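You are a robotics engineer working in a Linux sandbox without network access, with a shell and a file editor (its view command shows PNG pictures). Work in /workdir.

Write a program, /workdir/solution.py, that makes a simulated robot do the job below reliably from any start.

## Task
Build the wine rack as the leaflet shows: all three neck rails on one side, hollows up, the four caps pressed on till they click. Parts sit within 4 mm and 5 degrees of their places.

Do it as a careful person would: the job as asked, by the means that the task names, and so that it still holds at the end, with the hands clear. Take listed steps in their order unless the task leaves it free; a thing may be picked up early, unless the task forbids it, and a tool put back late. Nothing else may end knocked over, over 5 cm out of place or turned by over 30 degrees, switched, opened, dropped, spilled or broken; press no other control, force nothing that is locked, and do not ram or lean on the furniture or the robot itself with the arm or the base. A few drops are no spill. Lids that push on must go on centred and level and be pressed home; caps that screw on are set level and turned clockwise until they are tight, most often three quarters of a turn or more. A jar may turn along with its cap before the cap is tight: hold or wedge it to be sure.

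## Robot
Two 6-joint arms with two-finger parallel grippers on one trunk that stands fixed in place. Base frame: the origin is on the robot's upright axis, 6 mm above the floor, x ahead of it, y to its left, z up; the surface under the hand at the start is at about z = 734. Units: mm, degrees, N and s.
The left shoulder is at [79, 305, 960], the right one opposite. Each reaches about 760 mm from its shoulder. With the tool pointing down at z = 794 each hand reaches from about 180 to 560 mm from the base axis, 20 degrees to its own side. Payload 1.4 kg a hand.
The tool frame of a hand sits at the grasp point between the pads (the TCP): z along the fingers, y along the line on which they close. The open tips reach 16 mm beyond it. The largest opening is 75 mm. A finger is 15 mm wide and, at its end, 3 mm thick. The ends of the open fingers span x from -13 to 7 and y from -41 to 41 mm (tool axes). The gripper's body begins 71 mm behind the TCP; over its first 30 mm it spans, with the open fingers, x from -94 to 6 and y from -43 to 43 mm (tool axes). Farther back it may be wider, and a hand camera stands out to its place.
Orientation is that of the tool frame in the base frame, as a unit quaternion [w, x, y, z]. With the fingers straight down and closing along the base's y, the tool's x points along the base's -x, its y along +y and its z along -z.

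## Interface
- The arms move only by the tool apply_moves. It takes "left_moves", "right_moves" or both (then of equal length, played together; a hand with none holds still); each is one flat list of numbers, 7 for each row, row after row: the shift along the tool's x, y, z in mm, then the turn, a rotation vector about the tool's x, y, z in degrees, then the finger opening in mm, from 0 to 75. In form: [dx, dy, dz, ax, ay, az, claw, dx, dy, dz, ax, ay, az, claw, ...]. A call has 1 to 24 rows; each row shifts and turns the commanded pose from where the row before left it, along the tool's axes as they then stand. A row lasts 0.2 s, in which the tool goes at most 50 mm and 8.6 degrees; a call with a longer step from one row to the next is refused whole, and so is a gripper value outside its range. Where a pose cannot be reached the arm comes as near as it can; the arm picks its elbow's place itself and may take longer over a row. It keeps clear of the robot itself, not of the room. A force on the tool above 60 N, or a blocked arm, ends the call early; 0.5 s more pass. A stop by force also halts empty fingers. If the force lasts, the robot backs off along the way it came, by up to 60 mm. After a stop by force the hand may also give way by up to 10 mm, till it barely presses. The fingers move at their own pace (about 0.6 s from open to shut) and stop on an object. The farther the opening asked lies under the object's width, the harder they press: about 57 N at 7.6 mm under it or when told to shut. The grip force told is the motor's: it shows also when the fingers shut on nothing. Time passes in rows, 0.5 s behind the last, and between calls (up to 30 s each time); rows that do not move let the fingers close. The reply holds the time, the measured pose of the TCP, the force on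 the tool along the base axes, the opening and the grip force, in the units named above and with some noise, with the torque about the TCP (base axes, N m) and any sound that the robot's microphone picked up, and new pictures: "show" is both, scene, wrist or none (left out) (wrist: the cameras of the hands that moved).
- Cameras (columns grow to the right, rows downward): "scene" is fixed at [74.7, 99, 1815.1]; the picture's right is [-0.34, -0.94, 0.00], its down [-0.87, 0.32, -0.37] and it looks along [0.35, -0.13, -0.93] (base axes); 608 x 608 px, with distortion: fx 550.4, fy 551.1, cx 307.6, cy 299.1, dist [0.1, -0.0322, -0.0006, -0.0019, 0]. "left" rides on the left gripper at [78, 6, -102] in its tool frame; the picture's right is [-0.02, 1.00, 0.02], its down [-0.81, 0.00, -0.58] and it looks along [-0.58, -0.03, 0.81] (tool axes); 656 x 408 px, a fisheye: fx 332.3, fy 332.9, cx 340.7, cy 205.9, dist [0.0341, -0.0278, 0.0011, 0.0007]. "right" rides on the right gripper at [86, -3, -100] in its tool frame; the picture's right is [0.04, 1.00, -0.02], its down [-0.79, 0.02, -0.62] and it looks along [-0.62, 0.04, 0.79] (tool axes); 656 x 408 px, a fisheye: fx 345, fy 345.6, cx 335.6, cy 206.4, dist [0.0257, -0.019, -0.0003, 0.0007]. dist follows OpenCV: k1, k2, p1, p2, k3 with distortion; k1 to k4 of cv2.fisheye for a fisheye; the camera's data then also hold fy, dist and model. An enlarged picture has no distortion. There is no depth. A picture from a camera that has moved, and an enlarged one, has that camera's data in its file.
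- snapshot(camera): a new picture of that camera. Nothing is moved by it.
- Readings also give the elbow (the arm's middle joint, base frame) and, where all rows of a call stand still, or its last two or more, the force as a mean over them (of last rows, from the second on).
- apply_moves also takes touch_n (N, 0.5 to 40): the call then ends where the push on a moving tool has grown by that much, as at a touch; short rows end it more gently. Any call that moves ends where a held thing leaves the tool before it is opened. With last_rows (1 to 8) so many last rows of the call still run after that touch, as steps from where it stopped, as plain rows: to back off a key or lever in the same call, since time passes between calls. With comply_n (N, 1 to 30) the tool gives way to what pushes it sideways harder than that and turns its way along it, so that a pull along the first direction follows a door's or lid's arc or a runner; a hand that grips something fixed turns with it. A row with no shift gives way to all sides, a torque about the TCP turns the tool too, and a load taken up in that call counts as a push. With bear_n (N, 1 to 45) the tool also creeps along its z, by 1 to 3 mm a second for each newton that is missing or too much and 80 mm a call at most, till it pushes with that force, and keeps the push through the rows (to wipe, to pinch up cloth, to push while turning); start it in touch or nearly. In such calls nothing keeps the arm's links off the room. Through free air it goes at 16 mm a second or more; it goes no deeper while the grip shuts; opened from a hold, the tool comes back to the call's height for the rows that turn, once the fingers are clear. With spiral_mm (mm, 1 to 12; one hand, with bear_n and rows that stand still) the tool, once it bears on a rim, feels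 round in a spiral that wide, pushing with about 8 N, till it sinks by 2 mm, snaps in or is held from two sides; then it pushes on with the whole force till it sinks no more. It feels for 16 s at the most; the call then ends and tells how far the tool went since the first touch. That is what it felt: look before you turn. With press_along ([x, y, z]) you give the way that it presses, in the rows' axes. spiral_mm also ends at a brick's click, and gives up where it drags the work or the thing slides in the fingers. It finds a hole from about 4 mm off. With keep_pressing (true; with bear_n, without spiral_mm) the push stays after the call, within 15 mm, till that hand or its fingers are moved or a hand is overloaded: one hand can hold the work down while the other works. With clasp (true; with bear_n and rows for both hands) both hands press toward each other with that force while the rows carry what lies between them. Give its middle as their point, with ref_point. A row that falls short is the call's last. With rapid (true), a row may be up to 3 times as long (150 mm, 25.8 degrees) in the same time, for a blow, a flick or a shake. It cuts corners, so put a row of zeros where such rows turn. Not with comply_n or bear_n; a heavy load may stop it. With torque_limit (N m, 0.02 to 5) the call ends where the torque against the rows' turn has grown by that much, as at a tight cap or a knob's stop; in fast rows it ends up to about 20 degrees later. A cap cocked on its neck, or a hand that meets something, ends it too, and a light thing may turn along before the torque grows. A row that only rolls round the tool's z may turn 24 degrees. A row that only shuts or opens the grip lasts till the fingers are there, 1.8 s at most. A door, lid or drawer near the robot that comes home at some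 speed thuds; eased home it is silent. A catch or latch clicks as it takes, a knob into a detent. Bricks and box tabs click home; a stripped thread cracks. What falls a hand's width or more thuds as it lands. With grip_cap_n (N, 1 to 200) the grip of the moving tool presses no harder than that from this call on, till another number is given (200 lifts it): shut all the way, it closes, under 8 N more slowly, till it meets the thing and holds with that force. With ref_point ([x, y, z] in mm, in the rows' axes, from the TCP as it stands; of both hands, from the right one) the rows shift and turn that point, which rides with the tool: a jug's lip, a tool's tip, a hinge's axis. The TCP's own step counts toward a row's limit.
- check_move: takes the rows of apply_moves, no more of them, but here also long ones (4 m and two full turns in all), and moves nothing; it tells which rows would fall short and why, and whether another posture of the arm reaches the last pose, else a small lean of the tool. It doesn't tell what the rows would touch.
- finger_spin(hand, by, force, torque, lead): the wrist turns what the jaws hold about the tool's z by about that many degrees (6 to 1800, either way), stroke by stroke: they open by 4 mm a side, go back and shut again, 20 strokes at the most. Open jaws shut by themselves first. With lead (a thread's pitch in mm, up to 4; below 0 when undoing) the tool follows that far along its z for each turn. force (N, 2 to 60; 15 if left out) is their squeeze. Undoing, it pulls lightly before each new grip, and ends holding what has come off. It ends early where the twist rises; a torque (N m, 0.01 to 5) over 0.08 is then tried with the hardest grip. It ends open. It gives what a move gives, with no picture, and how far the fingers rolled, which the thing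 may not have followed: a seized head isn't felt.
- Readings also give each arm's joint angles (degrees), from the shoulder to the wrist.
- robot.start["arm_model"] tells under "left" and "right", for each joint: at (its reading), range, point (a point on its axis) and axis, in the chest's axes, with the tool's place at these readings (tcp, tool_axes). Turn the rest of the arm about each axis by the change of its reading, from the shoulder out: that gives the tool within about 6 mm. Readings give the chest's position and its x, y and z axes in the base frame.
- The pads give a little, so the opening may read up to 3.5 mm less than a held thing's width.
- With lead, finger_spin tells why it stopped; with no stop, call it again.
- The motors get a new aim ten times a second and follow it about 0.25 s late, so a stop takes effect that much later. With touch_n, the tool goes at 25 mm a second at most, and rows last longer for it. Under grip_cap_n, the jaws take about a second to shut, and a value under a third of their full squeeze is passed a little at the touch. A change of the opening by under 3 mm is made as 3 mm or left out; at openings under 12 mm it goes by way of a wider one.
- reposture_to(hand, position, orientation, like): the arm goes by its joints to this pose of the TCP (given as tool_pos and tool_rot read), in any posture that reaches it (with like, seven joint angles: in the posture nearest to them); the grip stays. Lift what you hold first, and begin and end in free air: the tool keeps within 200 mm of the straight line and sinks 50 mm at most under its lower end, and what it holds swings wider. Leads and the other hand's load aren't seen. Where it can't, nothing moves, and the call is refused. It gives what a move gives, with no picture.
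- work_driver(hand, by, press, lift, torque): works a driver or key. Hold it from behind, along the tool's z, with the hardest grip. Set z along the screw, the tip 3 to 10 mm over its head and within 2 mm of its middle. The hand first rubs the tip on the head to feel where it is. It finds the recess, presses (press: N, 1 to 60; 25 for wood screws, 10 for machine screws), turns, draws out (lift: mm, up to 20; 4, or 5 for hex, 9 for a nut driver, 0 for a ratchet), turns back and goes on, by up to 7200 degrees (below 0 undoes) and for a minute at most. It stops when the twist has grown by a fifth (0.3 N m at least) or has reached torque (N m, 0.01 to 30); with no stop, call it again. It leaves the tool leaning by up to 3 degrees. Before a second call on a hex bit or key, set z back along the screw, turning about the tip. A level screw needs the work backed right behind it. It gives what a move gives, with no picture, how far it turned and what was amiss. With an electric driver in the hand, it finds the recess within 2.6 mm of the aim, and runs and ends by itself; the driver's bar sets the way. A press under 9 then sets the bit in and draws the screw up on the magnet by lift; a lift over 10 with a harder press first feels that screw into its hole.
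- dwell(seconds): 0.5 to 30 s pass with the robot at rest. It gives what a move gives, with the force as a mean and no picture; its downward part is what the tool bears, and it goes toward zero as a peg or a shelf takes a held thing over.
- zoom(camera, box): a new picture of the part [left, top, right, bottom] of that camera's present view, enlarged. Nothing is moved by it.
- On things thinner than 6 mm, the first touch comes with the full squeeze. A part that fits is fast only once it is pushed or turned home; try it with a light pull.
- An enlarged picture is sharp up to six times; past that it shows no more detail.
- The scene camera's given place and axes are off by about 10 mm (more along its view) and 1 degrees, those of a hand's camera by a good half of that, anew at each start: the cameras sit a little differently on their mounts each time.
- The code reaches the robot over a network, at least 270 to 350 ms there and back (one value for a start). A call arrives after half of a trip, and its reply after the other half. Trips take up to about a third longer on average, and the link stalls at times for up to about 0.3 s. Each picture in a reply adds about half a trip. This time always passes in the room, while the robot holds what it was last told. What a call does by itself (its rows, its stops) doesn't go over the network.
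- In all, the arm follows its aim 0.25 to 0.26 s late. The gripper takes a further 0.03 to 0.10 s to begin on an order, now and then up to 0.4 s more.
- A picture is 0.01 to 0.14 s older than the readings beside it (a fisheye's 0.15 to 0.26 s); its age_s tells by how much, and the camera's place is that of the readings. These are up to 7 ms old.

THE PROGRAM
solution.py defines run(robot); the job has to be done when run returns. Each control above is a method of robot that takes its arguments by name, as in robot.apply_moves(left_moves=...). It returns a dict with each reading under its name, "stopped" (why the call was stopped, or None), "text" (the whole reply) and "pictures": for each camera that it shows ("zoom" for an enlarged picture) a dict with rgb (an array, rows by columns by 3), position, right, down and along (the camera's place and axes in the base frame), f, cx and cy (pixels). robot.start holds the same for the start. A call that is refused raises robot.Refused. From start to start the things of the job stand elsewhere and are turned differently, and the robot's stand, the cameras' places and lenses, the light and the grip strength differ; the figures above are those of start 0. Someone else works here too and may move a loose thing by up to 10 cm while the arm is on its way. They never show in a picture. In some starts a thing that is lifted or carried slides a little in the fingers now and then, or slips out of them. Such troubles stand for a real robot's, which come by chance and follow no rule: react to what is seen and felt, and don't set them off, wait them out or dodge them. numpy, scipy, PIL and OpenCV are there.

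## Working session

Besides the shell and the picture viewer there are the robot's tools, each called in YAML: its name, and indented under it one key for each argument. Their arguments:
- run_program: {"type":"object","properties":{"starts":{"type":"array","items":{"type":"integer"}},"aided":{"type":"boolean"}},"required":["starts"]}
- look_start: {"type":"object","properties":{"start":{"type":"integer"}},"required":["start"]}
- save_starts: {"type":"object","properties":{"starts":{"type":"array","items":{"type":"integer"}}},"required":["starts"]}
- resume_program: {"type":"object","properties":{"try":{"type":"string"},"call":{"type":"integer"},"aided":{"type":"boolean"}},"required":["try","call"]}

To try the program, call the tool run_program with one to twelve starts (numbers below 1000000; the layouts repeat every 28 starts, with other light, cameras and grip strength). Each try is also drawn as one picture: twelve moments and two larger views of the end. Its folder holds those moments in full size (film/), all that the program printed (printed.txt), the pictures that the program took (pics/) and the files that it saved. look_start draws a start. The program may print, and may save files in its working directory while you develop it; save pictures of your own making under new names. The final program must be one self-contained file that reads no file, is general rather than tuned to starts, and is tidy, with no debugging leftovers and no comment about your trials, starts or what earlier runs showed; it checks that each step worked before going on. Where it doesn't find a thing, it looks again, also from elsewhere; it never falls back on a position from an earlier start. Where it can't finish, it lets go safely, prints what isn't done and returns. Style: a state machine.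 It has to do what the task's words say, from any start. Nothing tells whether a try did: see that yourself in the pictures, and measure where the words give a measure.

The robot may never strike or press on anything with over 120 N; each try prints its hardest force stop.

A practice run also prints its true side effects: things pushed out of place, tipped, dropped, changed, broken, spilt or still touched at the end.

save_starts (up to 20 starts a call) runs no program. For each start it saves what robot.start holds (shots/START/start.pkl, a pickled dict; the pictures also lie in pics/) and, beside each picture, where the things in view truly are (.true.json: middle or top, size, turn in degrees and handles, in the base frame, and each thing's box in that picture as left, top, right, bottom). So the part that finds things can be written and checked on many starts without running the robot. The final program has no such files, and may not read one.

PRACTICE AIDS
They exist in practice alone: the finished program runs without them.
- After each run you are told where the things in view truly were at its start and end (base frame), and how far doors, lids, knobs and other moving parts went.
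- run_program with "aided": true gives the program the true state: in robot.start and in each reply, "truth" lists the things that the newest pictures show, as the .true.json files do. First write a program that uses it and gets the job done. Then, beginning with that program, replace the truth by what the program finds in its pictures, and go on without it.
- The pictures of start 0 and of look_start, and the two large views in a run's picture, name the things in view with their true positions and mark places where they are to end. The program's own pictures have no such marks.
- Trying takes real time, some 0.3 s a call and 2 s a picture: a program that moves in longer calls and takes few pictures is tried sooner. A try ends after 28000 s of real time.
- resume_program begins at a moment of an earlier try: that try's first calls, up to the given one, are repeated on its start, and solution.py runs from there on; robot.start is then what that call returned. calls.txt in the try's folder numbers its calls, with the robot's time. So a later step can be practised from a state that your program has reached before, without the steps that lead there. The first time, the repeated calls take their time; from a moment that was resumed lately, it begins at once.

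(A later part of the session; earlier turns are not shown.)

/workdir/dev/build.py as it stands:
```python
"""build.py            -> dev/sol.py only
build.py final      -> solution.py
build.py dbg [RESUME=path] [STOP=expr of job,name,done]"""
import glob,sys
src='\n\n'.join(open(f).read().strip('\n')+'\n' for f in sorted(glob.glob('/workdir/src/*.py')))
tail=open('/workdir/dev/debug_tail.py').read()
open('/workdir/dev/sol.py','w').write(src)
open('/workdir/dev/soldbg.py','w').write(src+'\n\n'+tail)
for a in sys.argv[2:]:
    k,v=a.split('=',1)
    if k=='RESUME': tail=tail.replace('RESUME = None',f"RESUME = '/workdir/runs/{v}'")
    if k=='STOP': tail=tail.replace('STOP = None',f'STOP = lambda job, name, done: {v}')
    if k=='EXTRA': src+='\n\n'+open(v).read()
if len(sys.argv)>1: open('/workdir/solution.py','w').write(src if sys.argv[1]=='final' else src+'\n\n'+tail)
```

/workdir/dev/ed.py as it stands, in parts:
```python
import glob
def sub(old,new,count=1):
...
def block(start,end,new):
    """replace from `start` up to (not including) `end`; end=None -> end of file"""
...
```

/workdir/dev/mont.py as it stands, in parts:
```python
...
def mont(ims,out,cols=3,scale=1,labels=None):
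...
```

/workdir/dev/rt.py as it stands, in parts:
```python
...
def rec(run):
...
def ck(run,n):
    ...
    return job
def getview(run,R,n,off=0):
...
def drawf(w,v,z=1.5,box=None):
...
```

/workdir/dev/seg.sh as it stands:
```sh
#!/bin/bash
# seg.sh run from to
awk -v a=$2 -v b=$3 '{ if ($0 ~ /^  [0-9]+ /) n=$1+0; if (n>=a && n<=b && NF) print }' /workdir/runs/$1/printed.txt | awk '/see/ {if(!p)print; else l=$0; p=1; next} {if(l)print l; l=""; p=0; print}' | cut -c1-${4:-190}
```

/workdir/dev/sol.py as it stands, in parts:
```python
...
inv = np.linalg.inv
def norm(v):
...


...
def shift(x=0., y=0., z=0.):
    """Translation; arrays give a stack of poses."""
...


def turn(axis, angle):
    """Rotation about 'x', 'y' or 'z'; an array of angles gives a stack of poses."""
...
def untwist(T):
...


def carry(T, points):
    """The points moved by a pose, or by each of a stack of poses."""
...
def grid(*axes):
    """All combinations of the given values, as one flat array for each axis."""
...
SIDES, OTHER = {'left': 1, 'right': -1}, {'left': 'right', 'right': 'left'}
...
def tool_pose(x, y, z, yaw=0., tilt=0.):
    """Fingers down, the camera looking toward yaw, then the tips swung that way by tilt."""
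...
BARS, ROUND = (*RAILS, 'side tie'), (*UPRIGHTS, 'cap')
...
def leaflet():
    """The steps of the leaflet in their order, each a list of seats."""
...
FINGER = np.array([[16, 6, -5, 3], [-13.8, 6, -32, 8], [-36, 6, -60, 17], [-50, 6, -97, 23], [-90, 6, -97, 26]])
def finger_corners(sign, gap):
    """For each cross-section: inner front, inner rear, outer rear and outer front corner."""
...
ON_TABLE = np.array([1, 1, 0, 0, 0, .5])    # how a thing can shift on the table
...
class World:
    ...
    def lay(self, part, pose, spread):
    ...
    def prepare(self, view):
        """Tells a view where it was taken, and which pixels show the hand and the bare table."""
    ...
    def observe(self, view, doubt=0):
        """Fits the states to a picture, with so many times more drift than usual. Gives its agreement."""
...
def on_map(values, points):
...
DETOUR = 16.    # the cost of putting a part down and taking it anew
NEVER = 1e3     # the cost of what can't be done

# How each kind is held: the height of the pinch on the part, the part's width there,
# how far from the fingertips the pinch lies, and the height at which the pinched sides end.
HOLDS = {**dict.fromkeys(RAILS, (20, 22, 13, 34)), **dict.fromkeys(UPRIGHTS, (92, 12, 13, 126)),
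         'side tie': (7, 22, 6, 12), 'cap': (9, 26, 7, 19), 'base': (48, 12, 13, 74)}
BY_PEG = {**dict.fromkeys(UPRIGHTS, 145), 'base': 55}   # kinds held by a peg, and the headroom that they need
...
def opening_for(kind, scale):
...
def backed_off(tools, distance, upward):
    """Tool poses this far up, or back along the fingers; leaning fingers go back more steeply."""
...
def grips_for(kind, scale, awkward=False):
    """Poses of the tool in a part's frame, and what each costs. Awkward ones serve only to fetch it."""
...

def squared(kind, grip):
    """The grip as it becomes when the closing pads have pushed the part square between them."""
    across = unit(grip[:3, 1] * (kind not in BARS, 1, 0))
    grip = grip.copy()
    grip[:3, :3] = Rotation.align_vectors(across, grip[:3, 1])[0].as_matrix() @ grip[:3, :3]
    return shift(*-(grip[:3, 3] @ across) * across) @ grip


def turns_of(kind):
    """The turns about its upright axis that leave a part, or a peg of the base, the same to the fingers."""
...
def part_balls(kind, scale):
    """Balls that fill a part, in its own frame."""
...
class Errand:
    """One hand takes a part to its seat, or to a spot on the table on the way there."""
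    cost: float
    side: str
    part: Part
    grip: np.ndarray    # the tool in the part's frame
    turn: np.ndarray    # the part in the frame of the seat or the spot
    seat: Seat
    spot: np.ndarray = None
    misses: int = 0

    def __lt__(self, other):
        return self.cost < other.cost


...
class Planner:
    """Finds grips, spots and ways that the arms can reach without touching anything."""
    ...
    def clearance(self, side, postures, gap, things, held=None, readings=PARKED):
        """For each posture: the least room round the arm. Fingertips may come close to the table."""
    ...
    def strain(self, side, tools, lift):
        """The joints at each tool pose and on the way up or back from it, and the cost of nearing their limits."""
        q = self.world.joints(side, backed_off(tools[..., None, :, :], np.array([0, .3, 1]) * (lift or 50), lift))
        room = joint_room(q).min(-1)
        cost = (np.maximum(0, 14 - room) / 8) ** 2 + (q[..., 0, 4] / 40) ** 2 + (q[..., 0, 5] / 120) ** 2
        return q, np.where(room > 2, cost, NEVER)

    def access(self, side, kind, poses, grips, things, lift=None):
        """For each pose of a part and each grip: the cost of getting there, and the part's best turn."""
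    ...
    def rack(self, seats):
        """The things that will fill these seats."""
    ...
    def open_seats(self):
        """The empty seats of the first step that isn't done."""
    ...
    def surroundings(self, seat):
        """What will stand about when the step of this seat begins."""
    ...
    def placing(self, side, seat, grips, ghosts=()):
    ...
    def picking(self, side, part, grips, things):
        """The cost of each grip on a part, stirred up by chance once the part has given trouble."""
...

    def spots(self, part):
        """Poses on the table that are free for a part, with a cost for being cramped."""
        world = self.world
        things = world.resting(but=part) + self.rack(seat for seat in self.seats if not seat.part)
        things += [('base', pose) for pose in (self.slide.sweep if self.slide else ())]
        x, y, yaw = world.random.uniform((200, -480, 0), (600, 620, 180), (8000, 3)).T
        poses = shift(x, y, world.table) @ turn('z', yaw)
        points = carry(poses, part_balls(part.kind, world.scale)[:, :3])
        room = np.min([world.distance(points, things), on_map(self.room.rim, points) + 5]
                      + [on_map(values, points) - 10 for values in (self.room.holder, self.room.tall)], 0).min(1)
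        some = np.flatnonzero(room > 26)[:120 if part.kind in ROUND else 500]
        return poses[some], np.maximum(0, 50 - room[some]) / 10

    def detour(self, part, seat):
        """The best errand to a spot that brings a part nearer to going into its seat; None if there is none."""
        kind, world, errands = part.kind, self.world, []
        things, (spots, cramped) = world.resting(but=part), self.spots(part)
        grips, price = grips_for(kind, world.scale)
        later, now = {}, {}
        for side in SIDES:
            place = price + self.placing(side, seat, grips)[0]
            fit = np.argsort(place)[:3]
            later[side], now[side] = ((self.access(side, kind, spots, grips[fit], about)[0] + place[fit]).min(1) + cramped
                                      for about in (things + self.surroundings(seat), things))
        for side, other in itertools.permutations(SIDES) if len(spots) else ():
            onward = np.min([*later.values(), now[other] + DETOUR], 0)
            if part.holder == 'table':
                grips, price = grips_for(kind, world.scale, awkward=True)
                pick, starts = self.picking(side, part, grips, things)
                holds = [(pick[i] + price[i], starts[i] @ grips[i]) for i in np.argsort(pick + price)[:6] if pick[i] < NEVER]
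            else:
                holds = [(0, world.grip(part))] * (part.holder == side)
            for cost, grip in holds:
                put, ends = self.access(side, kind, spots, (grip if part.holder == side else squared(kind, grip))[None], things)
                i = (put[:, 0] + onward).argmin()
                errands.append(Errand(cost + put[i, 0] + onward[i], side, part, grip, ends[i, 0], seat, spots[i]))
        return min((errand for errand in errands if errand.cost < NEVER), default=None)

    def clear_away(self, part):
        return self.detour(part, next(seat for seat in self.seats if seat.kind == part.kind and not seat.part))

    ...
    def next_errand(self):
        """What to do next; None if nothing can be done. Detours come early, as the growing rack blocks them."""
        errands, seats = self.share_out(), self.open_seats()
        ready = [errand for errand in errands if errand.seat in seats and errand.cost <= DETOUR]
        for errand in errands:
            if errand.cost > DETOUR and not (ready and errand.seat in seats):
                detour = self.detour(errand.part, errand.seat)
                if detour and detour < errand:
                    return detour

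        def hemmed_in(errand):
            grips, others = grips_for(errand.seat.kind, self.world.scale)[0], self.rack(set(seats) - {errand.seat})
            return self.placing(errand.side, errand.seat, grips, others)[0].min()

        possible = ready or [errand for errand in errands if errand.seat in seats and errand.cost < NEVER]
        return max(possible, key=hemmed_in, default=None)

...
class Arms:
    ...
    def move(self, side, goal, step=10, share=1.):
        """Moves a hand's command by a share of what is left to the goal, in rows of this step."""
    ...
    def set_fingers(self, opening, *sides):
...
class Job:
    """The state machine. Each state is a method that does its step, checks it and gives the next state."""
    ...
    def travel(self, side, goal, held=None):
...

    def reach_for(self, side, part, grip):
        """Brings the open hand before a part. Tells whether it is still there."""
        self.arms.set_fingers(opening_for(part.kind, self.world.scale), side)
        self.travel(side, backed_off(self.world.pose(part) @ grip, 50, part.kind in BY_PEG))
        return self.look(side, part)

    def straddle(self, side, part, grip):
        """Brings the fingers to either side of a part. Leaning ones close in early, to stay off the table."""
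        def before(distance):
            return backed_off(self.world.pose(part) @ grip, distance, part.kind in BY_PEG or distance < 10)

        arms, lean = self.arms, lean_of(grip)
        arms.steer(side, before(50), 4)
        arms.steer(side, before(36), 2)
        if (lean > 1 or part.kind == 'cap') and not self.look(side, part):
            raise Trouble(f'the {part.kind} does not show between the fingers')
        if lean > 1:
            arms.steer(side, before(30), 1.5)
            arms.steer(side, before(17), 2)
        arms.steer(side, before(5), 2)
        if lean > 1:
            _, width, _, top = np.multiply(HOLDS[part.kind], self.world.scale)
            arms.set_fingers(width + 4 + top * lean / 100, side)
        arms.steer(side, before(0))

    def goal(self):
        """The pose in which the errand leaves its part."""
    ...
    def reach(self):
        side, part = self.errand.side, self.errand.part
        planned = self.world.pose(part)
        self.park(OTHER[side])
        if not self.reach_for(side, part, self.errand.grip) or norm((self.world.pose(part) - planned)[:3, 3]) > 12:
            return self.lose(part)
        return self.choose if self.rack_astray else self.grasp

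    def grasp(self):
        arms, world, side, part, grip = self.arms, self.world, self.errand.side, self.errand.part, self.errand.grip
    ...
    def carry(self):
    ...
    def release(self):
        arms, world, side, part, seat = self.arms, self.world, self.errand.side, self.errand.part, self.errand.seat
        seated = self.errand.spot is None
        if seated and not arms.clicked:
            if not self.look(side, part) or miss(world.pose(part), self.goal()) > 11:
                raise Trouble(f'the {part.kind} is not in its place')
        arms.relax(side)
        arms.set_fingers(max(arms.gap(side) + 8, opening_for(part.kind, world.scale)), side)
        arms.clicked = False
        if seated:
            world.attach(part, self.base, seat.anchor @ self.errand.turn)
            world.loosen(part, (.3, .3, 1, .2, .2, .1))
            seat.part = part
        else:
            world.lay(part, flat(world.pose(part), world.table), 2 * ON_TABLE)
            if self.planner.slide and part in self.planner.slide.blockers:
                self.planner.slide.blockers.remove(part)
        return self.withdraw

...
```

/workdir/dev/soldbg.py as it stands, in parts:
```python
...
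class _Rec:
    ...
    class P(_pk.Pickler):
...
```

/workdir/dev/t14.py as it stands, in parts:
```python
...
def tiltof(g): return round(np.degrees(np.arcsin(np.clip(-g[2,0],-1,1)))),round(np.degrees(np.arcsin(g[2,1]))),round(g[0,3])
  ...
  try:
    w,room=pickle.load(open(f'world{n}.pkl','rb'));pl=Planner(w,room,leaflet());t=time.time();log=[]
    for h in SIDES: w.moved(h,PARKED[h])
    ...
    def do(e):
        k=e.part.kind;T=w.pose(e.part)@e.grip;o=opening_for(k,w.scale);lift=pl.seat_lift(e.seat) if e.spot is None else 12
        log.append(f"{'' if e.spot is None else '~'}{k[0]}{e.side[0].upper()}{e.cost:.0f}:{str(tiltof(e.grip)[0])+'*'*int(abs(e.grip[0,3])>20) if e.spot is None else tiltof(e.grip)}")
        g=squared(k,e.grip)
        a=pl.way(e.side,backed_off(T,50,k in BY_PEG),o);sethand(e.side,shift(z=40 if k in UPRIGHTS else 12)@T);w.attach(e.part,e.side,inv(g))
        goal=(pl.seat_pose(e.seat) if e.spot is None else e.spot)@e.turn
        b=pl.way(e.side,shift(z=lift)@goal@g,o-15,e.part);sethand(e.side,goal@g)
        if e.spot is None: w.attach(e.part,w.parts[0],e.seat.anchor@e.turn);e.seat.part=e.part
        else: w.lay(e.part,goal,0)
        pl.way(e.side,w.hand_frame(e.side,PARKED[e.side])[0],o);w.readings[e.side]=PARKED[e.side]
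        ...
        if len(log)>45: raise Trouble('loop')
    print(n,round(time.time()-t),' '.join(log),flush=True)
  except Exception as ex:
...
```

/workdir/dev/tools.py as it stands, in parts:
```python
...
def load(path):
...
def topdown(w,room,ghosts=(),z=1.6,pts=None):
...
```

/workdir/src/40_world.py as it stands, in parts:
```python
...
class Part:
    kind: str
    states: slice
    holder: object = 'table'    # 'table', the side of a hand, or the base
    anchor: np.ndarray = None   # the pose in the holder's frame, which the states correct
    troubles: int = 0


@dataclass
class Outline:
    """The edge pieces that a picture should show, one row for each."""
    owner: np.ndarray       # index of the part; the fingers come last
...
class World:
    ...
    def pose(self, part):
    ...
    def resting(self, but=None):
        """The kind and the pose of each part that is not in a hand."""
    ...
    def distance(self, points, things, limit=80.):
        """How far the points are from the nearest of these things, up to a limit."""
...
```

```bash
cd /workdir/dev; cat > t53.py <<'E'
from rt import *
w,room=pickle.load(open('nw156.pkl','rb'));P=Planner(w,room,leaflet())
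part=[p for p in w.parts if p.kind=='side tie' and w.pose(p)[0,3]<200][0];T=w.pose(part);print(untwist(T),w.scale)
things=w.resting(but=part)
tilt,lean,along,skew=grid(np.arange(-45,61,7.5),[-16,-8,0,8,16],[0,-62,62,-85,85],[-60,-45,-30,-15,0,15,30,45,60])
G=shift(along*w.scale,0,7+np.abs(lean)*.25)@turn('z',skew)@turn('x',lean)@tool_pose(0,0,0,0,tilt)@shift(.36*6-.5,0,6-16)
tip=carry(G,finger_corners(1,0)[0,:2])[...,2].min(1);G=shift(z=np.maximum(0,2.5-tip))@G
for side in SIDES:
    q,cost=P.strain(side,T@turns_of('side tie')@G[:,None],None);ok=cost<NEVER;idx=np.argwhere(ok)[:,0]
    r=P.clearance(side,q[ok].reshape(-1,6),40,things).reshape(-1,3).min(1)
    for s in np.unique(skew):
        o=[]
        for L in (0,8,16):
            m=np.flatnonzero((skew[idx]==s)&(np.abs(lean[idx])==L))
            if len(m): i=m[r[m].argmax()];o.append(f'L{lean[idx[i]]} t{tilt[idx[i]]:.0f} a{along[idx[i]]} r{r[i]:.0f}')
        print(side,s,o)
mont([topdown(w,room)],'/workdir/v/a.png',1,1,[0])
E
python t53.py
```

```text
[ 177.94 -109.47  750.39    0.      0.     85.71] 1.0038792415367916
left -60 ['L0 t-22 a-62 r2', 'L-8 t-30 a-62 r3', 'L-16 t-30 a-85 r1']
left -45 ['L0 t-30 a-62 r-1', 'L8 t-22 a85 r2', 'L-16 t-30 a0 r-2']
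left -30 ['L0 t-30 a62 r0', 'L8 t-30 a62 r4', 'L16 t-30 a62 r5']
left -15 ['L0 t52 a-62 r-21', 'L-8 t45 a-85 r-11', 'L-16 t38 a-62 r-4']
left 0 ['L0 t52 a-85 r-21', 'L-8 t52 a-85 r-12', 'L-16 t15 a-85 r-3']
left 15 ['L0 t-15 a-85 r-20', 'L-8 t-15 a-85 r-11', 'L-16 t-15 a-85 r-2']
left 30 ['L0 t-15 a-85 r-13', 'L-8 t-15 a-85 r-5', 'L-16 t-15 a-85 r2']
left 45 ['L0 t-22 a-85 r-0', 'L-8 t-22 a-85 r5', 'L-16 t-15 a-62 r2']
left 60 ['L0 t-22 a-85 r2', 'L-8 t-15 a0 r-3', 'L-16 t-15 a0 r-5']
right -60 ['L0 t-22 a62 r4', 'L-8 t-30 a0 r5', 'L16 t-22 a85 r5']
right -45 ['L0 t-22 a85 r3', 'L8 t-22 a62 r6', 'L16 t-22 a85 r7']
right -30 ['L0 t-30 a62 r-3', 'L8 t-30 a62 r1', 'L16 t-30 a62 r5']
right -15 ['L0 t-30 a62 r-15', 'L8 t-30 a62 r-7', 'L16 t-15 a85 r-2']
right 0 ['L0 t-30 a85 r-23', 'L8 t-22 a85 r-15', 'L16 t-15 a85 r-6']
right 15 ['L0 t-45 a0 r-18', 'L8 t52 a85 r-8', 'L16 t38 a85 r-2']
right 30 ['L0 t-38 a-85 r-3', 'L-8 t-30 a-85 r0', 'L-16 t-15 a-85 r1']
right 45 ['L0 t-22 a-85 r-0', 'L8 t-30 a-85 r-1', 'L-16 t-15 a-85 r3']
right 60 ['L0 t-15 a-85 r-3', 'L8 t-22 a-85 r-0', 'L-16 t-22 a-85 r6']
```

View /workdir/v/a.png

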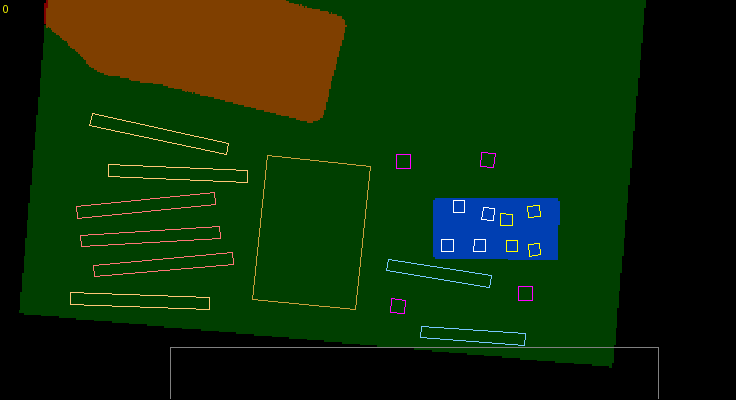

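```bash
cd /workdir/dev; cat > e4.py <<'E'
from ed import *
sub('''NEVER = 1e3     # the cost of what can't be done
''','''NEVER = 1e3     # the cost of what can't be done
RAKE = 45.      # how far a part that no grip reaches is drawn over the table
''')
sub('''def squared(kind, grip):''','''def hooks_for(kind, scale):
    """Poses of the shut fingers behind a part, in its frame, from which they draw it along y."""
    _, width, _, top = np.multiply(HOLDS[kind], scale)
    tilt, lean, yaw = grid(np.arange(-40, 41, 10), (30, 40, 50), (0, 180))
    return (shift(0, -width / 2 - lean / 3, top - 7 + np.abs(tilt) / 14) @ turn('x', -lean)
            @ tool_pose(0, 0, 0, yaw, tilt) @ shift(z=-FINGER[0, 0]))


def squared(kind, grip):''')
sub('''    spot: np.ndarray = None
    misses: int = 0
''','''    spot: np.ndarray = None
    raking: bool = False
    misses: int = 0
''')
sub('''        cost = (np.maximum(0, 14 - room) / 8) ** 2 + (q[..., 0, 4] / 40) ** 2 + (q[..., 0, 5] / 120) ** 2
''','''        _, _, elbow, _, sway, roll = np.moveaxis(q[..., 0, :], -1, 0)
        cost = np.square([np.maximum(0, 14 - room) / 8, np.maximum(0, 48 - elbow) / 8, sway / 40, roll / 120]).sum(0)
''')
block('    def spots(self, part):','    def detour(self','''    def room_for(self, part, poses):
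        """How much room a part would have on the table in each of these poses."""
        world = self.world
        things = world.resting(but=part) + self.rack(seat for seat in self.seats if not seat.part)
        things += [('base', pose) for pose in (self.slide.sweep if self.slide else ())]
        points = carry(poses, part_balls(part.kind, world.scale)[:, :3])
        return np.min([world.distance(points, things), on_map(self.room.rim, points) + 5]
                      + [on_map(values, points) - 10 for values in (self.room.holder, self.room.tall)], 0).min(1)

    def spots(self, part):
        """Poses on the table that are free for a part, with a cost for being cramped."""
        x, y, yaw = self.world.random.uniform((200, -480, 0), (600, 620, 180), (8000, 3)).T
        poses = shift(x, y, self.world.table) @ turn('z', yaw)
        room = self.room_for(part, poses)
        some = np.flatnonzero(room > 26)[:120 if part.kind in ROUND else 500]
        return poses[some], np.maximum(0, 50 - room[some]) / 10

    def raking(self, part, seat):
        """The roomiest errand that draws a part a little way over the table; None if there is none."""
        world, errands = self.world, []
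        pose, hooks = world.pose(part), hooks_for(part.kind, world.scale)
        for side, way in itertools.product(SIDES, turns_of(part.kind)):
            spot = pose @ way @ shift(0, RAKE) @ inv(way)
            q, cost = self.strain(side, np.array([pose, spot]) @ way @ hooks[:, None], None)
            for i in np.flatnonzero((cost.max(1) < NEVER) & (self.room_for(part, spot[None]) > 8)):
                room = self.clearance(side, q[i].reshape(-1, 6), 0, world.resting(but=part)).min()
                if room > 2:
                    errands.append(Errand(NEVER / 2 + cost[i].sum() - room, side, part, way @ hooks[i], np.eye(4),
                                          seat, spot, raking=True))
        return min(errands, default=None)

    def holds(self, side, part, things):
        """The best few grips by which a hand can fetch a part, with their costs."""
        if part.holder != 'table':
            return [(0, self.world.grip(part))] * (part.holder == side)
        grips, price = grips_for(part.kind, self.world.scale, awkward=True)
        pick, starts = self.picking(side, part, grips, things)
        return [(pick[i] + price[i], starts[i] @ grips[i]) for i in np.argsort(pick + price)[:6] if pick[i] < NEVER]

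''')
block('    def detour(self','    def clear_away','''    def detour(self, part, seat):
        """The best errand to a spot that brings a part nearer to going into its seat; None if there is none."""
        kind, things, held = part.kind, self.world.resting(but=part), part.holder != 'table'
        holds = {side: self.holds(side, part, things) for side in SIDES}
        if not any(holds.values()):
            hemmed_in = seat not in self.open_seats() and any(self.holds(side, part, []) for side in SIDES)
            return None if hemmed_in or kind in BY_PEG else self.raking(part, seat)
        (spots, cramped), (grips, price) = self.spots(part), grips_for(kind, self.world.scale)
        onward, errands = np.full(len(spots), NEVER / (1 + held)), []
        for side in SIDES:      # the cost of going on from each spot: to the seat, or with a hand that has no hold yet
            place = price + self.placing(side, seat, grips)[0]
            fit = np.argsort(place)[:3]
            for extra, about in [(0, self.surroundings(seat))] + [(DETOUR, [])] * (not holds[side]):
                pick = self.access(side, kind, spots, grips[fit], things + about)[0]
                onward = np.minimum(onward, (pick + place[fit]).min(1) + extra)
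        for side in SIDES if len(spots) else ():
            for cost, grip in holds[side]:
                put, ends = self.access(side, kind, spots, (grip if held else squared(kind, grip))[None], things)
                total = cost + put[:, 0] + cramped + onward
                errands.append(Errand(total.min(), side, part, grip, ends[total.argmin(), 0], seat, spots[total.argmin()]))
        return min((errand for errand in errands if errand.cost < NEVER), default=None)

''')
sub('''            if errand.cost > DETOUR and not (ready and errand.seat in seats):''','''            if errand.cost > DETOUR and (not ready if errand.seat in seats else errand.part.detours < 3):''')
sub('''    troubles: int = 0


@dataclass
class Outline''','''    troubles: int = 0
    detours: int = 0


@dataclass
class Outline''')
sub("            arms.set_fingers(width + 4 + top * lean / 100, side)","            arms.set_fingers(min(arms.opening[side], width + 4 + top * lean / 100), side)")
sub('''        return self.choose if self.rack_astray else self.grasp

''','''        return self.choose if self.rack_astray else self.rake if self.errand.raking else self.grasp

    def rake(self):
        side, part, hook = self.errand.side, self.errand.part, self.errand.grip
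        self.arms.set_fingers(0, side)
        self.straddle(side, part, hook)
        self.arms.move(side, self.goal() @ hook, 4)
        self.world.lay(part, self.goal(), 6 * ON_TABLE)
        return self.withdraw

''')
sub('''        if seated:
            self.troubles = 0
        return self.choose
''','''        part.detours += not seated
        self.troubles = 0 if seated else self.troubles + (part.detours > 3)
        return self.choose
''')
E
python e4.py && python build.py && python - <<'E'
import re
s=open('/workdir/dev/t14.py').read()
s=s.replace("world{n}.pkl","nw{n}.pkl").replace("        g=squared(k,e.grip)\n","""        e.part.detours+=1
        if e.raking:
            log[-1]='RAKE'+log[-1];pl.way(e.side,backed_off(T,50,False),o);w.lay(e.part,e.spot,0);return
        g=squared(k,e.grip)
""").replace("""log.append(f"{'' if e.spot is None else '~'}{k[0]}{e.side[0].upper()}{e.cost:.0f}:{str(tiltof(e.grip)[0])+'*'*int(abs(e.grip[0,3])>20) if e.spot is None else tiltof(e.grip)}")""","""log.append(f"{'' if e.spot is None else '~'}{k[0]}{e.side[0].upper()}{e.cost:.0f}{'' if e.spot is None else tiltof(e.grip)}".replace(' ','') if e.cost>5 or e.spot is not None else '.')""").replace("' '.join(log),flush","' '.join(log).replace(' .','.'),flush")
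open('/workdir/dev/t14.py','w').write(s)
E
(timeout 560 python t14.py 156 144 147 > /tmp/o0 & timeout 560 python t14.py 148 163 125 >/tmp/o1; wait); cat /tmp/o0 /tmp/o1
```

```text
156 3s move [372. 194.] 174 -> [375. 159.] 128 | . . . . RAKE~sR495(-8,40,3) EXC Trouble('there is no room for the arm') [28, 13, 1458]
144 122 5s move [420. 176.] 176 -> [387. 173.] 18 | ~sR3(0,0,-2) ~cL3(35,0,-7) ~cL6(45,0,-6). ~bL13(38,-16,-5)........... nL6.......
147 108 11s move [518. -16.] 81 -> [426. -29.] 106 ~sR2(20,0,-5) ~cR1(10,0,-3) | ~bL25(14,-24,-5) ~bL27(23,-40,-5) ~cR2(10,0,-3).. ~nL12(5,-8,-4).......... nL6.......
148 157 3s move [466.  34.] 72 -> [414.  59.] 53 | ~nR14(44,-8,-104) ~nL27(27,-24,-104) ~bL15(30,-8,-5) ~cR8(45,0,-7) ~cR16(45,0,-7) nL12............ bR5.. cR5. cL6.
163 83 11s move [530.  76.] 92 -> [339.  63.] 104 ~nL2(0,0,4) ~cR1(10,0,-3) | ~sL12(30,0,73) ~cL2(25,0,-3)............ nL10.......
125 69 6s move [514.  46.] 75 -> [432.  56.] 108 | ~nL12(14,-16,-5). ~bL16(18,-24,-5)............. sL5... cL9.
```

```bash
cd /workdir/dev; python - <<'E'
from ed import *
block('    def reach_for(self','        self.travel(side, backed_off(','''    def reach_for(self, side, part, grip, shut=False):
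        """Brings the hand before a part. Tells whether that is still there."""
        self.arms.set_fingers(0 if shut else opening_for(part.kind, self.world.scale), side)
''')
sub('''        if not self.reach_for(side, part, self.errand.grip) or norm((self.world.pose(part) - planned)[:3, 3]) > 12:
''','''        shows = self.reach_for(side, part, self.errand.grip, self.errand.raking)
        if not shows or norm((self.world.pose(part) - planned)[:3, 3]) > 12:
''')
E
python build.py; sed -i 's/backed_off(T,50,False),o)/backed_off(T,50,False),0)/' t14.py; (timeout 570 python t14.py 156 112 113 114 115 117 118 > /tmp/o0 & timeout 570 python t14.py 121 122 123 152 154 159 166 >/tmp/o1; wait); cat /tmp/o0 /tmp/o1
```

```text
156 81 3s move [372. 194.] 174 -> [375. 159.] 128 |.... RAKE~sR495(-8,40,3)........ nL5.. sR5....
112 88 5s move [450. -86.] 171 -> [395. -79.] 155 | ~sR5(-5,0,58) ~cR2(5,0,3). ~bL10(15,8,5)........... bL6.......
113 87 19s move [612.   2.] 12 -> [365.  34.] 151 ~cR1(10,0,-2) ~cR1(10,0,-2) |.. ~bL12(0,-16,-4)..................
114 69 5s move [447.  75.] 176 -> [375.  66.] 167 | ~cR4(0,0,0) ~cL17(42,20,-8). ~bL17(25,-8,-99)............. sR7.....
115 72 6s move [399.  98.] 86 -> [367.  66.] 134 | ~cR15(42,20,-8). ~nL16(5,16,-86)...................
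117 102 4s move [405.  93.] 83 -> [350.  76.] 107 | ~sR9(5,16,-3) ~cR17(40,-24,-9) ~cL11(25,-4,6)............ nL9.......
118 60 5s move [471.  -3.] 169 -> [387. -32.] 148 | ~cR24(44,-24,-10). ~nL11(10,16,5)...................
121 93 4s move [427.  82.] 157 -> [360.  26.] 108 ~sR0(10,0,-3) | ~cL2(40,0,-7). ~bL13(24,-16,-5)...................
122 123 5s | ~nR13(40,0,-101) ~bL10(5,-8,-4) ~cR6(-10,0,0)...... nL6........ sL6 cR6 cR5..
123 117 5s move [434. 196.] 22 -> [372. 195.] 29 | ~nL9(10,-8,-5) ~cL7(25,0,4).............. sL6.....
152 71 5s move [432.  63.] 172 -> [376.  67.] 133 | ~cR5(45,0,-8) ~cL2(45,0,-7). ~nL7(5,-8,-4)...................
154 116 5s move [399. 308.] 86 -> [355. 202.] 122 | ~cL2(35,0,-5) ~cL2(15,0,-4)................ cL6. cL6.
```

```bash
cd /workdir/dev; ./seg.sh 025_start154 150 190 170 | head -70
```

```text
  150 l18 gap38.1 F[0.3 3.1 -0.8] grip[-0.9 -0.4 -49.3 -0.3 0.0 0.2] 
  151 l2 gap38.1 F[0.4 2.8 -0.5] grip[-0.9 -0.3 -49.3 -0.3 0.0 0.2] 
    see base(0,0.80)[-0.5 0.3 0.6 -0.0 0.1 -0.0] bottle rail(630,0.91)[-0.4 -0.4 -0.2 -0.1 0.1 -0.2] low: s0.9909
GRASP #151 done 1 t642 
  152 l4 gap38.1 F[-1.0 -1.6 1.6] grip[0.2 -0.2 -37.0 -0.4 -0.3 0.0] 
  153 l6 gap38.1 F[-1.1 -2.6 1.4] grip[1.4 -0.2 -5.0 0.2 0.3 -0.2] 
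  154 l3 gap38.1 F[-0.4 -2.2 1.9] grip[0.2 -0.0 -0.3 0.2 0.5 -0.3] 
  155 l3 gap38.1 F[0.2 3.4 -1.6] grip[-0.1 0.0 1.0 0.2 -0.4 0.2] 
  156 l3 gap38.1 F[-0.3 -0.9 -0.9] grip[0.2 -0.1 -0.2 0.2 -0.4 0.2] 
  157 l4 gap21.3 F[-0.3 -0.3 -0.4] grip[0.2 0.0 -0.4 0.2 -0.4 0.0] 
  158 l4 gap21.3 F[1.3 2.5 -3.0] goal[-402.2 83.0 -8.2 0.2 -0.4 151.6] 
  159 l2 gap21.3 F[0.6 2.1 -2.0] goal[-402.2 83.0 -8.2 0.2 -0.4 151.6] 
    see base(0,0.80)[0.5 -1.0 0.5 0.1 0.0 0.1] bottle rail(359,0.92)[0.4 -0.1 0.0 -0.2 -0.4 -0.0] low: s0.9909
CARRY #159 done 1 t654 
  160 l18 gap21.3 F[2.0 1.2 -2.0] goal[-426.8 265.2 208.8 41.1 -22.9 92.1] 
  161 l18 gap21.3 F[0.8 -0.2 0.0] goal[-92.7 201.9 115.7 11.4 -16.3 43.9] 
  162 l17 gap21.3 F[0.3 -0.7 -0.1] goal[0.0 0.7 68.3 -0.3 -0.2 0.2] 
  163 l2 gap21.3 F[0.3 -0.5 -0.5] goal[0.0 0.7 68.3 -0.3 -0.2 0.2] 
    see base(751,0.98)[1.0 -0.5 -0.0 0.0 -0.1 -0.1] bottle rail(358,0.50)[-0.0 0.1 -0.5 -0.1 0.0 -0.0] low: s0.9908
    see base(751,0.98)[1.0 -0.4 -0.0 0.0 -0.1 -0.1] bottle rail(350,0.96)[0.8 -0.5 -3.8 -0.6 -2.3 0.6] low: s0.9908
INSERT #163 done 1 t675 
  164 l4 gap21.3 F[-1.7 2.3 -0.4] goal[1.1 -0.5 63.4 -0.1 -0.4 -0.2] 
  165 l3 gap21.3 F[0.4 0.1 2.2] goal[-0.6 -0.0 61.1 0.1 0.2 -0.3] 
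  166 l2 gap21.3 F[0.6 -0.1 1.6] goal[-0.7 -0.0 61.1 0.1 0.2 -0.3] 
    see base(766,0.97)[-0.7 0.7 0.0 -0.0 -0.0 -0.3] bottle rail(364,0.96)[0.3 -0.0 -0.4 0.0 -0.2 0.0] low: s0.9908
  167 l3 gap21.3 F[0.1 0.0 1.2] goal[-0.7 0.6 60.8 0.0 -0.1 0.1] 
  168 l3 gap21.3 F[1.3 -0.1 3.5] goal[-1.0 0.1 59.5 0.1 0.0 0.1] 
  169 l5 gap21.3 F[0.3 0.5 12.8] goal[-2.2 -0.3 54.5 0.4 0.7 0.1] 
TROUBLE the bottle rail does not go on ['insert']
Trouble: the bottle rail does not go on.
RECOVER #169 done 1 t689 
  170 l3 gap21.3 F[3.3 -2.0 4.5] goal[-2.1 -0.2 55.3 0.8 0.7 0.0] 
  171 r3 gap28.5 F[-0.3 0.5 -0.8] 
  172 l6 gap21.3 F[0.2 -0.1 -2.8] goal[-1.5 1.1 65.8 0.7 0.6 -0.2] 
  173 l2 gap21.3 F[0.4 -0.2 -2.1] goal[-1.4 1.0 65.8 0.7 0.6 -0.2] 
    see base(754,0.99)[-0.3 -0.1 0.2 -0.0 0.0 0.1] bottle rail(363,0.96)[0.8 -0.0 -0.3 0.1 -2.5 -0.0] low: s0.9908
CARRY #173 done 1 t698 
  174 l6 gap21.3 F[-2.1 2.4 -0.7] goal[0.9 1.1 66.9 0.1 -0.5 -0.4] 
  175 l2 gap21.3 F[-1.8 1.9 -0.6] goal[0.9 1.1 66.9 0.1 -0.5 -0.4] 
    see base(764,0.95)[-0.0 0.2 -0.0 -0.0 -0.0 -0.1] bottle rail(378,0.96)[0.4 -0.0 0.1 -0.1 -0.9 0.0] low: s0.9908
INSERT #175 done 1 t703 
  176 l3 gap21.3 F[-3.1 2.9 -0.4] goal[0.8 0.2 63.3 -0.2 0.2 0.2] 
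  177 l3 gap21.3 F[1.2 -0.6 -0.6] goal[-0.6 -0.8 61.1 0.1 0.1 -0.0] 
  178 l2 gap21.3 F[-1.8 1.7 -0.6] goal[-0.5 -0.7 61.2 0.1 -0.0 -0.1] 
    see base(786,0.95)[-0.6 0.4 0.1 -0.0 0.0 -0.0] bottle rail(351,0.96)[0.2 -0.0 0.1 -0.1 -0.4 0.0] low: s0.9908
  179 l3 gap21.3 F[-2.0 1.2 2.7] goal[-1.5 -0.2 60.6 -0.1 -0.2 0.0] 
  180 l3 gap21.3 F[2.5 -2.7 2.7] goal[-2.5 0.2 58.6 0.1 -0.5 0.2] 
  181 l3 gap21.3 F[-1.6 1.2 3.4] goal[-2.4 -0.2 58.4 0.0 -0.4 0.2] 
  182 l3 gap21.3 F[2.0 -1.9 0.9] goal[-3.7 -0.3 58.8 0.1 -0.2 -0.1] 
  183 l5 gap21.3 F[-0.7 0.5 9.2] goal[-5.1 -0.5 54.3 0.1 0.4 0.1] 
  184 l6 gap21.3 F[2.2 -4.3 19.0] goal[-14.1 -0.6 53.3 0.4 2.9 -0.1] 
TROUBLE the bottle rail does not go on ['insert']
Trouble: the bottle rail does not go on.
RECOVER #184 done 1 t724 
  185 l5 gap21.3 F[-2.0 0.9 4.5] goal[-15.6 -0.7 54.5 0.4 3.4 -0.2] 
  186 r3 gap28.5 F[-1.1 0.3 1.0] 
  187 l2 gap21.3 F[-1.2 0.3 4.5] goal[-15.6 -0.8 54.5 0.4 3.4 -0.2] 
    see base(842,0.94)[1.1 -0.3 -0.4 0.0 -0.0 0.2] bottle rail(319,0.74)[0.5 0.0 -0.4 0.1 -3.3 -0.2] low: s0.9907
    see base(845,0.95)[1.0 -0.5 -0.7 -0.0 -0.1 0.3] bottle rail(311,0.19)[5.2 0.5 6.6 0.1 -12.5 0.3] low: b6(311,0.19) s0.9907
CARRY #187 done 1 t732 
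  188 l7 gap21.3 F[-2.4 2.6 -0.3] goal[0.8 0.8 66.4 0.0 -0.4 -0.3] 
  189 l2 gap21.3 F[-2.3 2.4 -0.3] goal[0.7 0.9 66.4 0.0 -0.4 -0.3] 
    see base(797,0.97)[-0.9 0.6 0.1 -0.0 -0.0 -0.2] bottle rail(317,0.64)[0.8 -0.1 -0.0 -0.1 -1.5 -0.0] low: s0.9907
    see base(798,0.97)[-0.9 0.6 0.2 0.0 -0.0 -0.1] bottle rail(314,0.85)[2.6 -0.1 2.3 -0.2 -5.1 0.1] low: s0.9907
INSERT #189 done 1 t739 
  190 l5 gap21.3 F[-2.3 2.6 2.9] goal[0.3 -0.8 65.4 -0.0 -0.5 0.4] 
```

```bash
cd /workdir/dev; mkdir -p old; cp rt.py tools.py mont.py old/; python - <<'E'
import glob
src='\n\n'.join(open(f).read().strip('\n')+'\n' for f in sorted(glob.glob('/workdir/dev/src_025/*.py')))
open('old/sol.py','w').write(src);open('old/soldbg.py','w').write(src+'\n\n'+open('debug_tail.py').read())
E
cd old; python -c "
from rt import *
R=rec('025_start154');ims=[]
for n,c in ((166,169),(178,184)):
    w=ck('025_start154',c).world;v=getview('025_start154',R,n);w.readings[v.side]=v.reading;w.prepare(v);w.observe(v);ims.append(drawf(w,v,2))
mont(ims,'/workdir/v/a.png',1,1,[166,178])"; cd ..; ./seg.sh 025_start154 190 240 130 | grep -v see | head -60
```

```text
  190 l5 gap21.3 F[-2.3 2.6 2.9] goal[0.3 -0.8 65.4 -0.0 -0.5 0.4] 
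  191 l3 gap21.3 F[-2.0 2.0 4.3] goal[-0.7 0.3 62.7 0.1 0.7 -0.1] 
  192 l3 gap21.3 F[1.3 -0.9 4.5] goal[-1.2 0.4 60.3 -0.1 0.5 0.1] 
  193 l2 gap21.3 F[1.5 -1.9 2.7] goal[-1.3 0.4 60.3 -0.1 0.5 0.1] 
  194 l3 gap21.3 F[-2.8 4.0 4.1] goal[-0.3 -0.6 62.5 -0.1 0.5 -0.1] 
  195 l3 gap21.3 F[-0.2 0.2 0.4] goal[3.0 -0.5 56.4 -0.3 -0.3 -0.1] 
  196 l3 gap21.3 F[1.6 -1.9 -2.0] goal[3.1 -0.3 56.6 -0.1 -0.4 -0.2] 
  197 l3 gap21.3 F[-2.3 2.3 -1.3] goal[3.5 0.1 57.2 0.2 -0.4 -0.0] 
  198 l3 gap21.3 F[-0.9 0.6 -1.2] goal[3.6 0.2 57.8 0.1 -0.3 -0.0] 
  199 l5 gap21.3 F[0.0 -0.4 0.7] goal[1.9 -0.4 50.4 -0.0 -0.2 0.1] 
  200 l6 gap21.3 F[-2.5 1.5 1.2] goal[1.6 -0.4 41.9 -0.3 0.1 0.4] 
  201 l6 gap21.3 F[-0.3 0.3 2.3] goal[1.3 -1.3 32.3 -0.2 0.0 0.3] 
  202 l6 gap21.3 F[-1.6 2.0 8.4] goal[1.2 -1.5 23.1 -0.2 0.1 0.3] 
  203 l6 gap21.3 F[-2.0 2.2 22.8] goal[-0.5 -1.9 21.8 -0.5 0.6 0.3] 
TROUBLE the bottle rail does not go on ['insert']
Trouble: the bottle rail does not go on.
RECOVER #203 done 1 t777 
  204 l5 gap21.3 F[2.8 -2.4 7.3] goal[1.4 -1.8 22.6 -0.3 -0.1 0.2] 
  205 r3 gap28.5 F[-0.4 -0.1 1.1] 
  206 l14 gap21.3 F[-0.0 0.2 -2.5] goal[0.2 -2.0 63.4 -0.5 0.3 0.3] 
  207 l4 gap21.3 F[-0.6 0.1 -2.1] goal[-0.4 -1.7 69.9 -0.6 0.2 0.4] 
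  208 l2 gap21.3 F[-0.8 0.1 -1.6] goal[-0.4 -1.7 69.9 -0.6 0.2 0.4] 
CARRY #208 done 1 t793 
  209 l23 gap21.3 F[-5.7 -1.8 -0.7] goal[-60.1 78.1 118.7 -6.4 -8.6 -40.8] 
  210 l22 gap21.3 F[-0.3 0.0 1.2] goal[2.6 1.6 7.8 0.0 -0.8 -0.5] 
  211 l2 gap21.3 F[0.0 0.0 0.6] goal[2.6 1.5 7.8 0.0 -0.7 -0.5] 
SET_DOWN #211 done 1 t814 
  212 l4 gap21.3 F[-2.2 -0.5 -0.1] goal[0.8 -0.5 6.1 0.2 0.0 0.3] 
  213 l4 gap21.3 F[-1.8 -0.7 0.7] goal[0.0 -0.7 4.3 0.2 -0.1 0.2] 
  214 l4 gap21.3 F[-3.3 -0.4 10.1] goal[-0.7 -0.0 1.9 0.3 -0.0 0.0] 
RELEASE #214 done 1 t821 
  215 l4 gap21.3 F[-2.0 -1.1 4.3] goal[1.0 0.1 2.4 0.3 -0.1 -0.1] 
  216 l4 gap38.1 F[-2.4 -1.6 3.4] goal[1.8 0.1 2.1 0.5 -0.1 -0.1] 
WITHDRAW #216 done 1 t826 
  217 l5 gap38.1 F[2.4 0.6 -2.8] grip[0.5 1.5 -24.1 -0.1 -0.4 -0.4] 
  218 l2 gap38.1 F[3.0 1.2 -1.7] grip[0.5 1.5 -24.0 -0.1 -0.4 -0.3] 
CHOOSE #218 done 1 t829 
REACH #218 done 1 t831 left bottle rail cost 4 tilt 0 lean 0 at [4.2 -0.0 22.8] from [478.9 319.9 746.4] to seat [277.2 170.3 764.
  219 l19 gap38.1 F[7.0 1.5 -2.2] grip[2.3 -46.1 -35.3 16.2 -9.0 -88.8] 
  220 l18 gap38.1 F[-3.2 0.2 -0.4] grip[0.9 0.4 -49.0 0.3 0.0 -0.4] 
  221 l2 gap38.1 F[-2.7 0.5 -0.1] grip[0.9 0.5 -48.9 0.3 0.0 -0.4] 
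GRASP #221 done 1 t839 
  222 l4 gap38.1 F[0.2 0.2 1.2] grip[1.8 -0.4 -36.9 -0.1 -0.1 0.1] 
  223 l6 gap38.1 F[-2.7 0.9 1.3] grip[-1.7 -0.6 -4.6 -0.0 -0.0 0.7] 
  224 l3 gap38.1 F[-4.7 0.0 0.7] grip[-0.2 1.4 -5.1 -0.2 -0.0 -0.2] 
  225 l3 gap38.1 F[-2.4 -0.2 1.8] grip[-0.4 -0.4 0.1 0.4 0.1 -0.0] 
  226 l4 gap21.3 F[-0.8 -0.2 1.0] grip[-0.6 -0.2 0.1 0.3 0.1 -0.0] 
  227 l4 gap21.3 F[1.7 -0.2 -2.8] goal[25.6 -248.8 -9.3 0.5 -0.2 -11.7] 
  228 l2 gap21.3 F[0.9 0.2 -2.3] goal[25.6 -248.8 -9.3 0.5 -0.2 -11.7] 
CARRY #228 done 1 t850 
  229 l17 gap21.3 F[0.9 0.0 -3.6] goal[14.5 -145.7 97.3 -1.5 1.0 -19.2] 
  230 l17 gap21.3 F[0.6 0.1 -1.6] goal[0.9 -1.3 68.4 0.3 -0.1 -0.4] 
  231 l2 gap21.3 F[-0.8 0.7 -1.3] goal[0.9 -1.3 68.4 0.3 -0.1 -0.4] 
INSERT #231 done 1 t864 
  232 l3 gap21.3 F[-1.8 2.2 -0.3] goal[-0.5 1.0 64.1 0.1 -0.2 0.2] 
  233 l3 gap21.3 F[0.1 -0.4 0.2] goal[-0.7 -0.2 60.6 -0.1 0.2 0.2] 
  234 l2 gap21.3 F[-0.2 0.4 0.0] goal[-0.7 -0.2 60.6 -0.1 0.2 0.2] 
  235 l3 gap21.3 F[3.2 -2.0 -1.6] goal[1.9 0.1 58.8 -0.1 0.1 -0.1] 
  236 l3 gap21.3 F[-2.2 1.5 -0.8] goal[0.4 -0.5 59.8 -0.0 0.3 -0.0] 
  237 l6 gap21.3 F[1.3 -0.5 0.6] goal[-0.3 0.5 49.4 -0.0 0.0 -0.1] 
```

View /workdir/v/a.png

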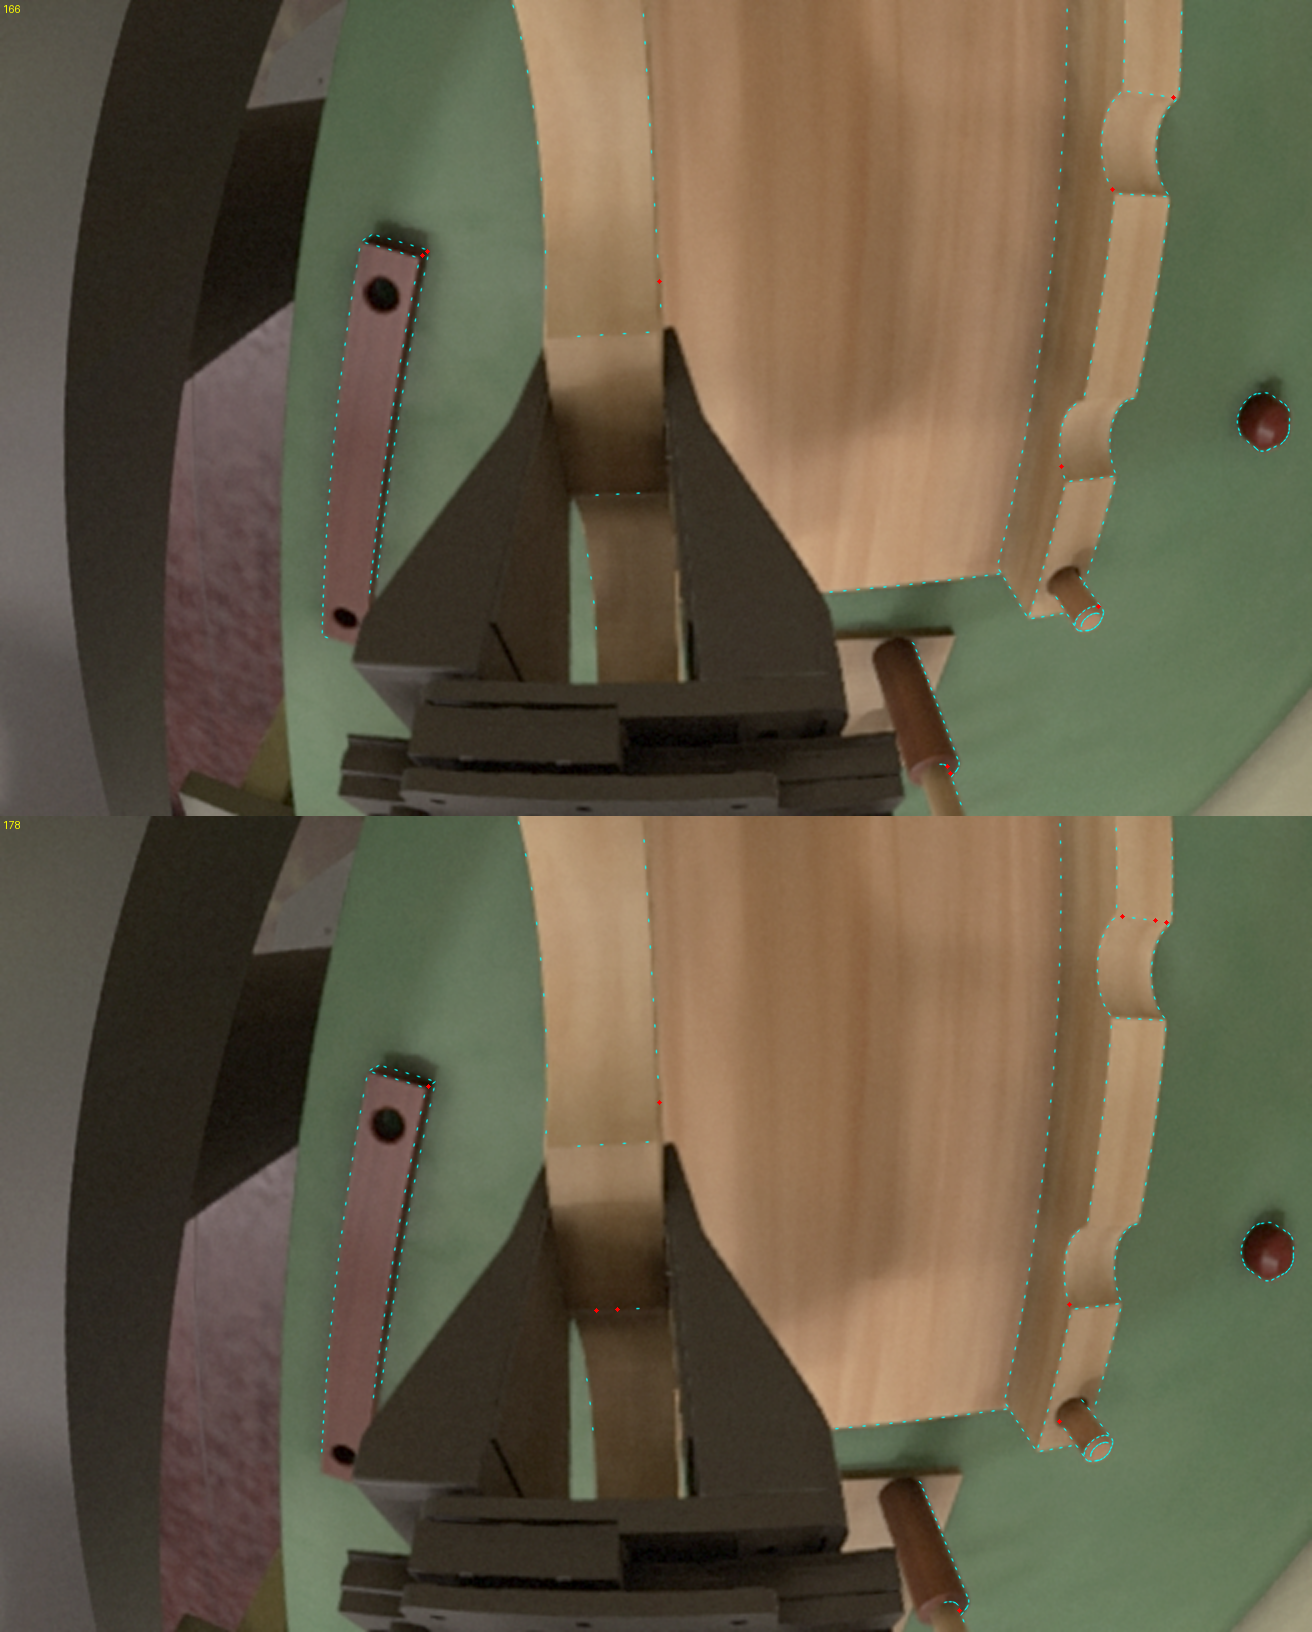

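```bash
cd /workdir/dev; (timeout 570 python t14.py 159 > /tmp/o0 & timeout 570 python t14.py 166 >/tmp/o1; wait); cat /tmp/o0 /tmp/o1; python build.py dbg; rm -rf src_028; cp -r ../src src_028
```

```text
159 111 3s | ~nL27(5,-16,-93) ~sR1(5,0,-3) ~cL1(20,0,-5) ~cL4(40,0,-7)............ nL8 bL5......
166 78 4s move [428. 145.] 108 -> [357. 122.] 107 | ~nL31(17,32,-107) ~cL17(40,24,-9)............ nL6... cR6...
```

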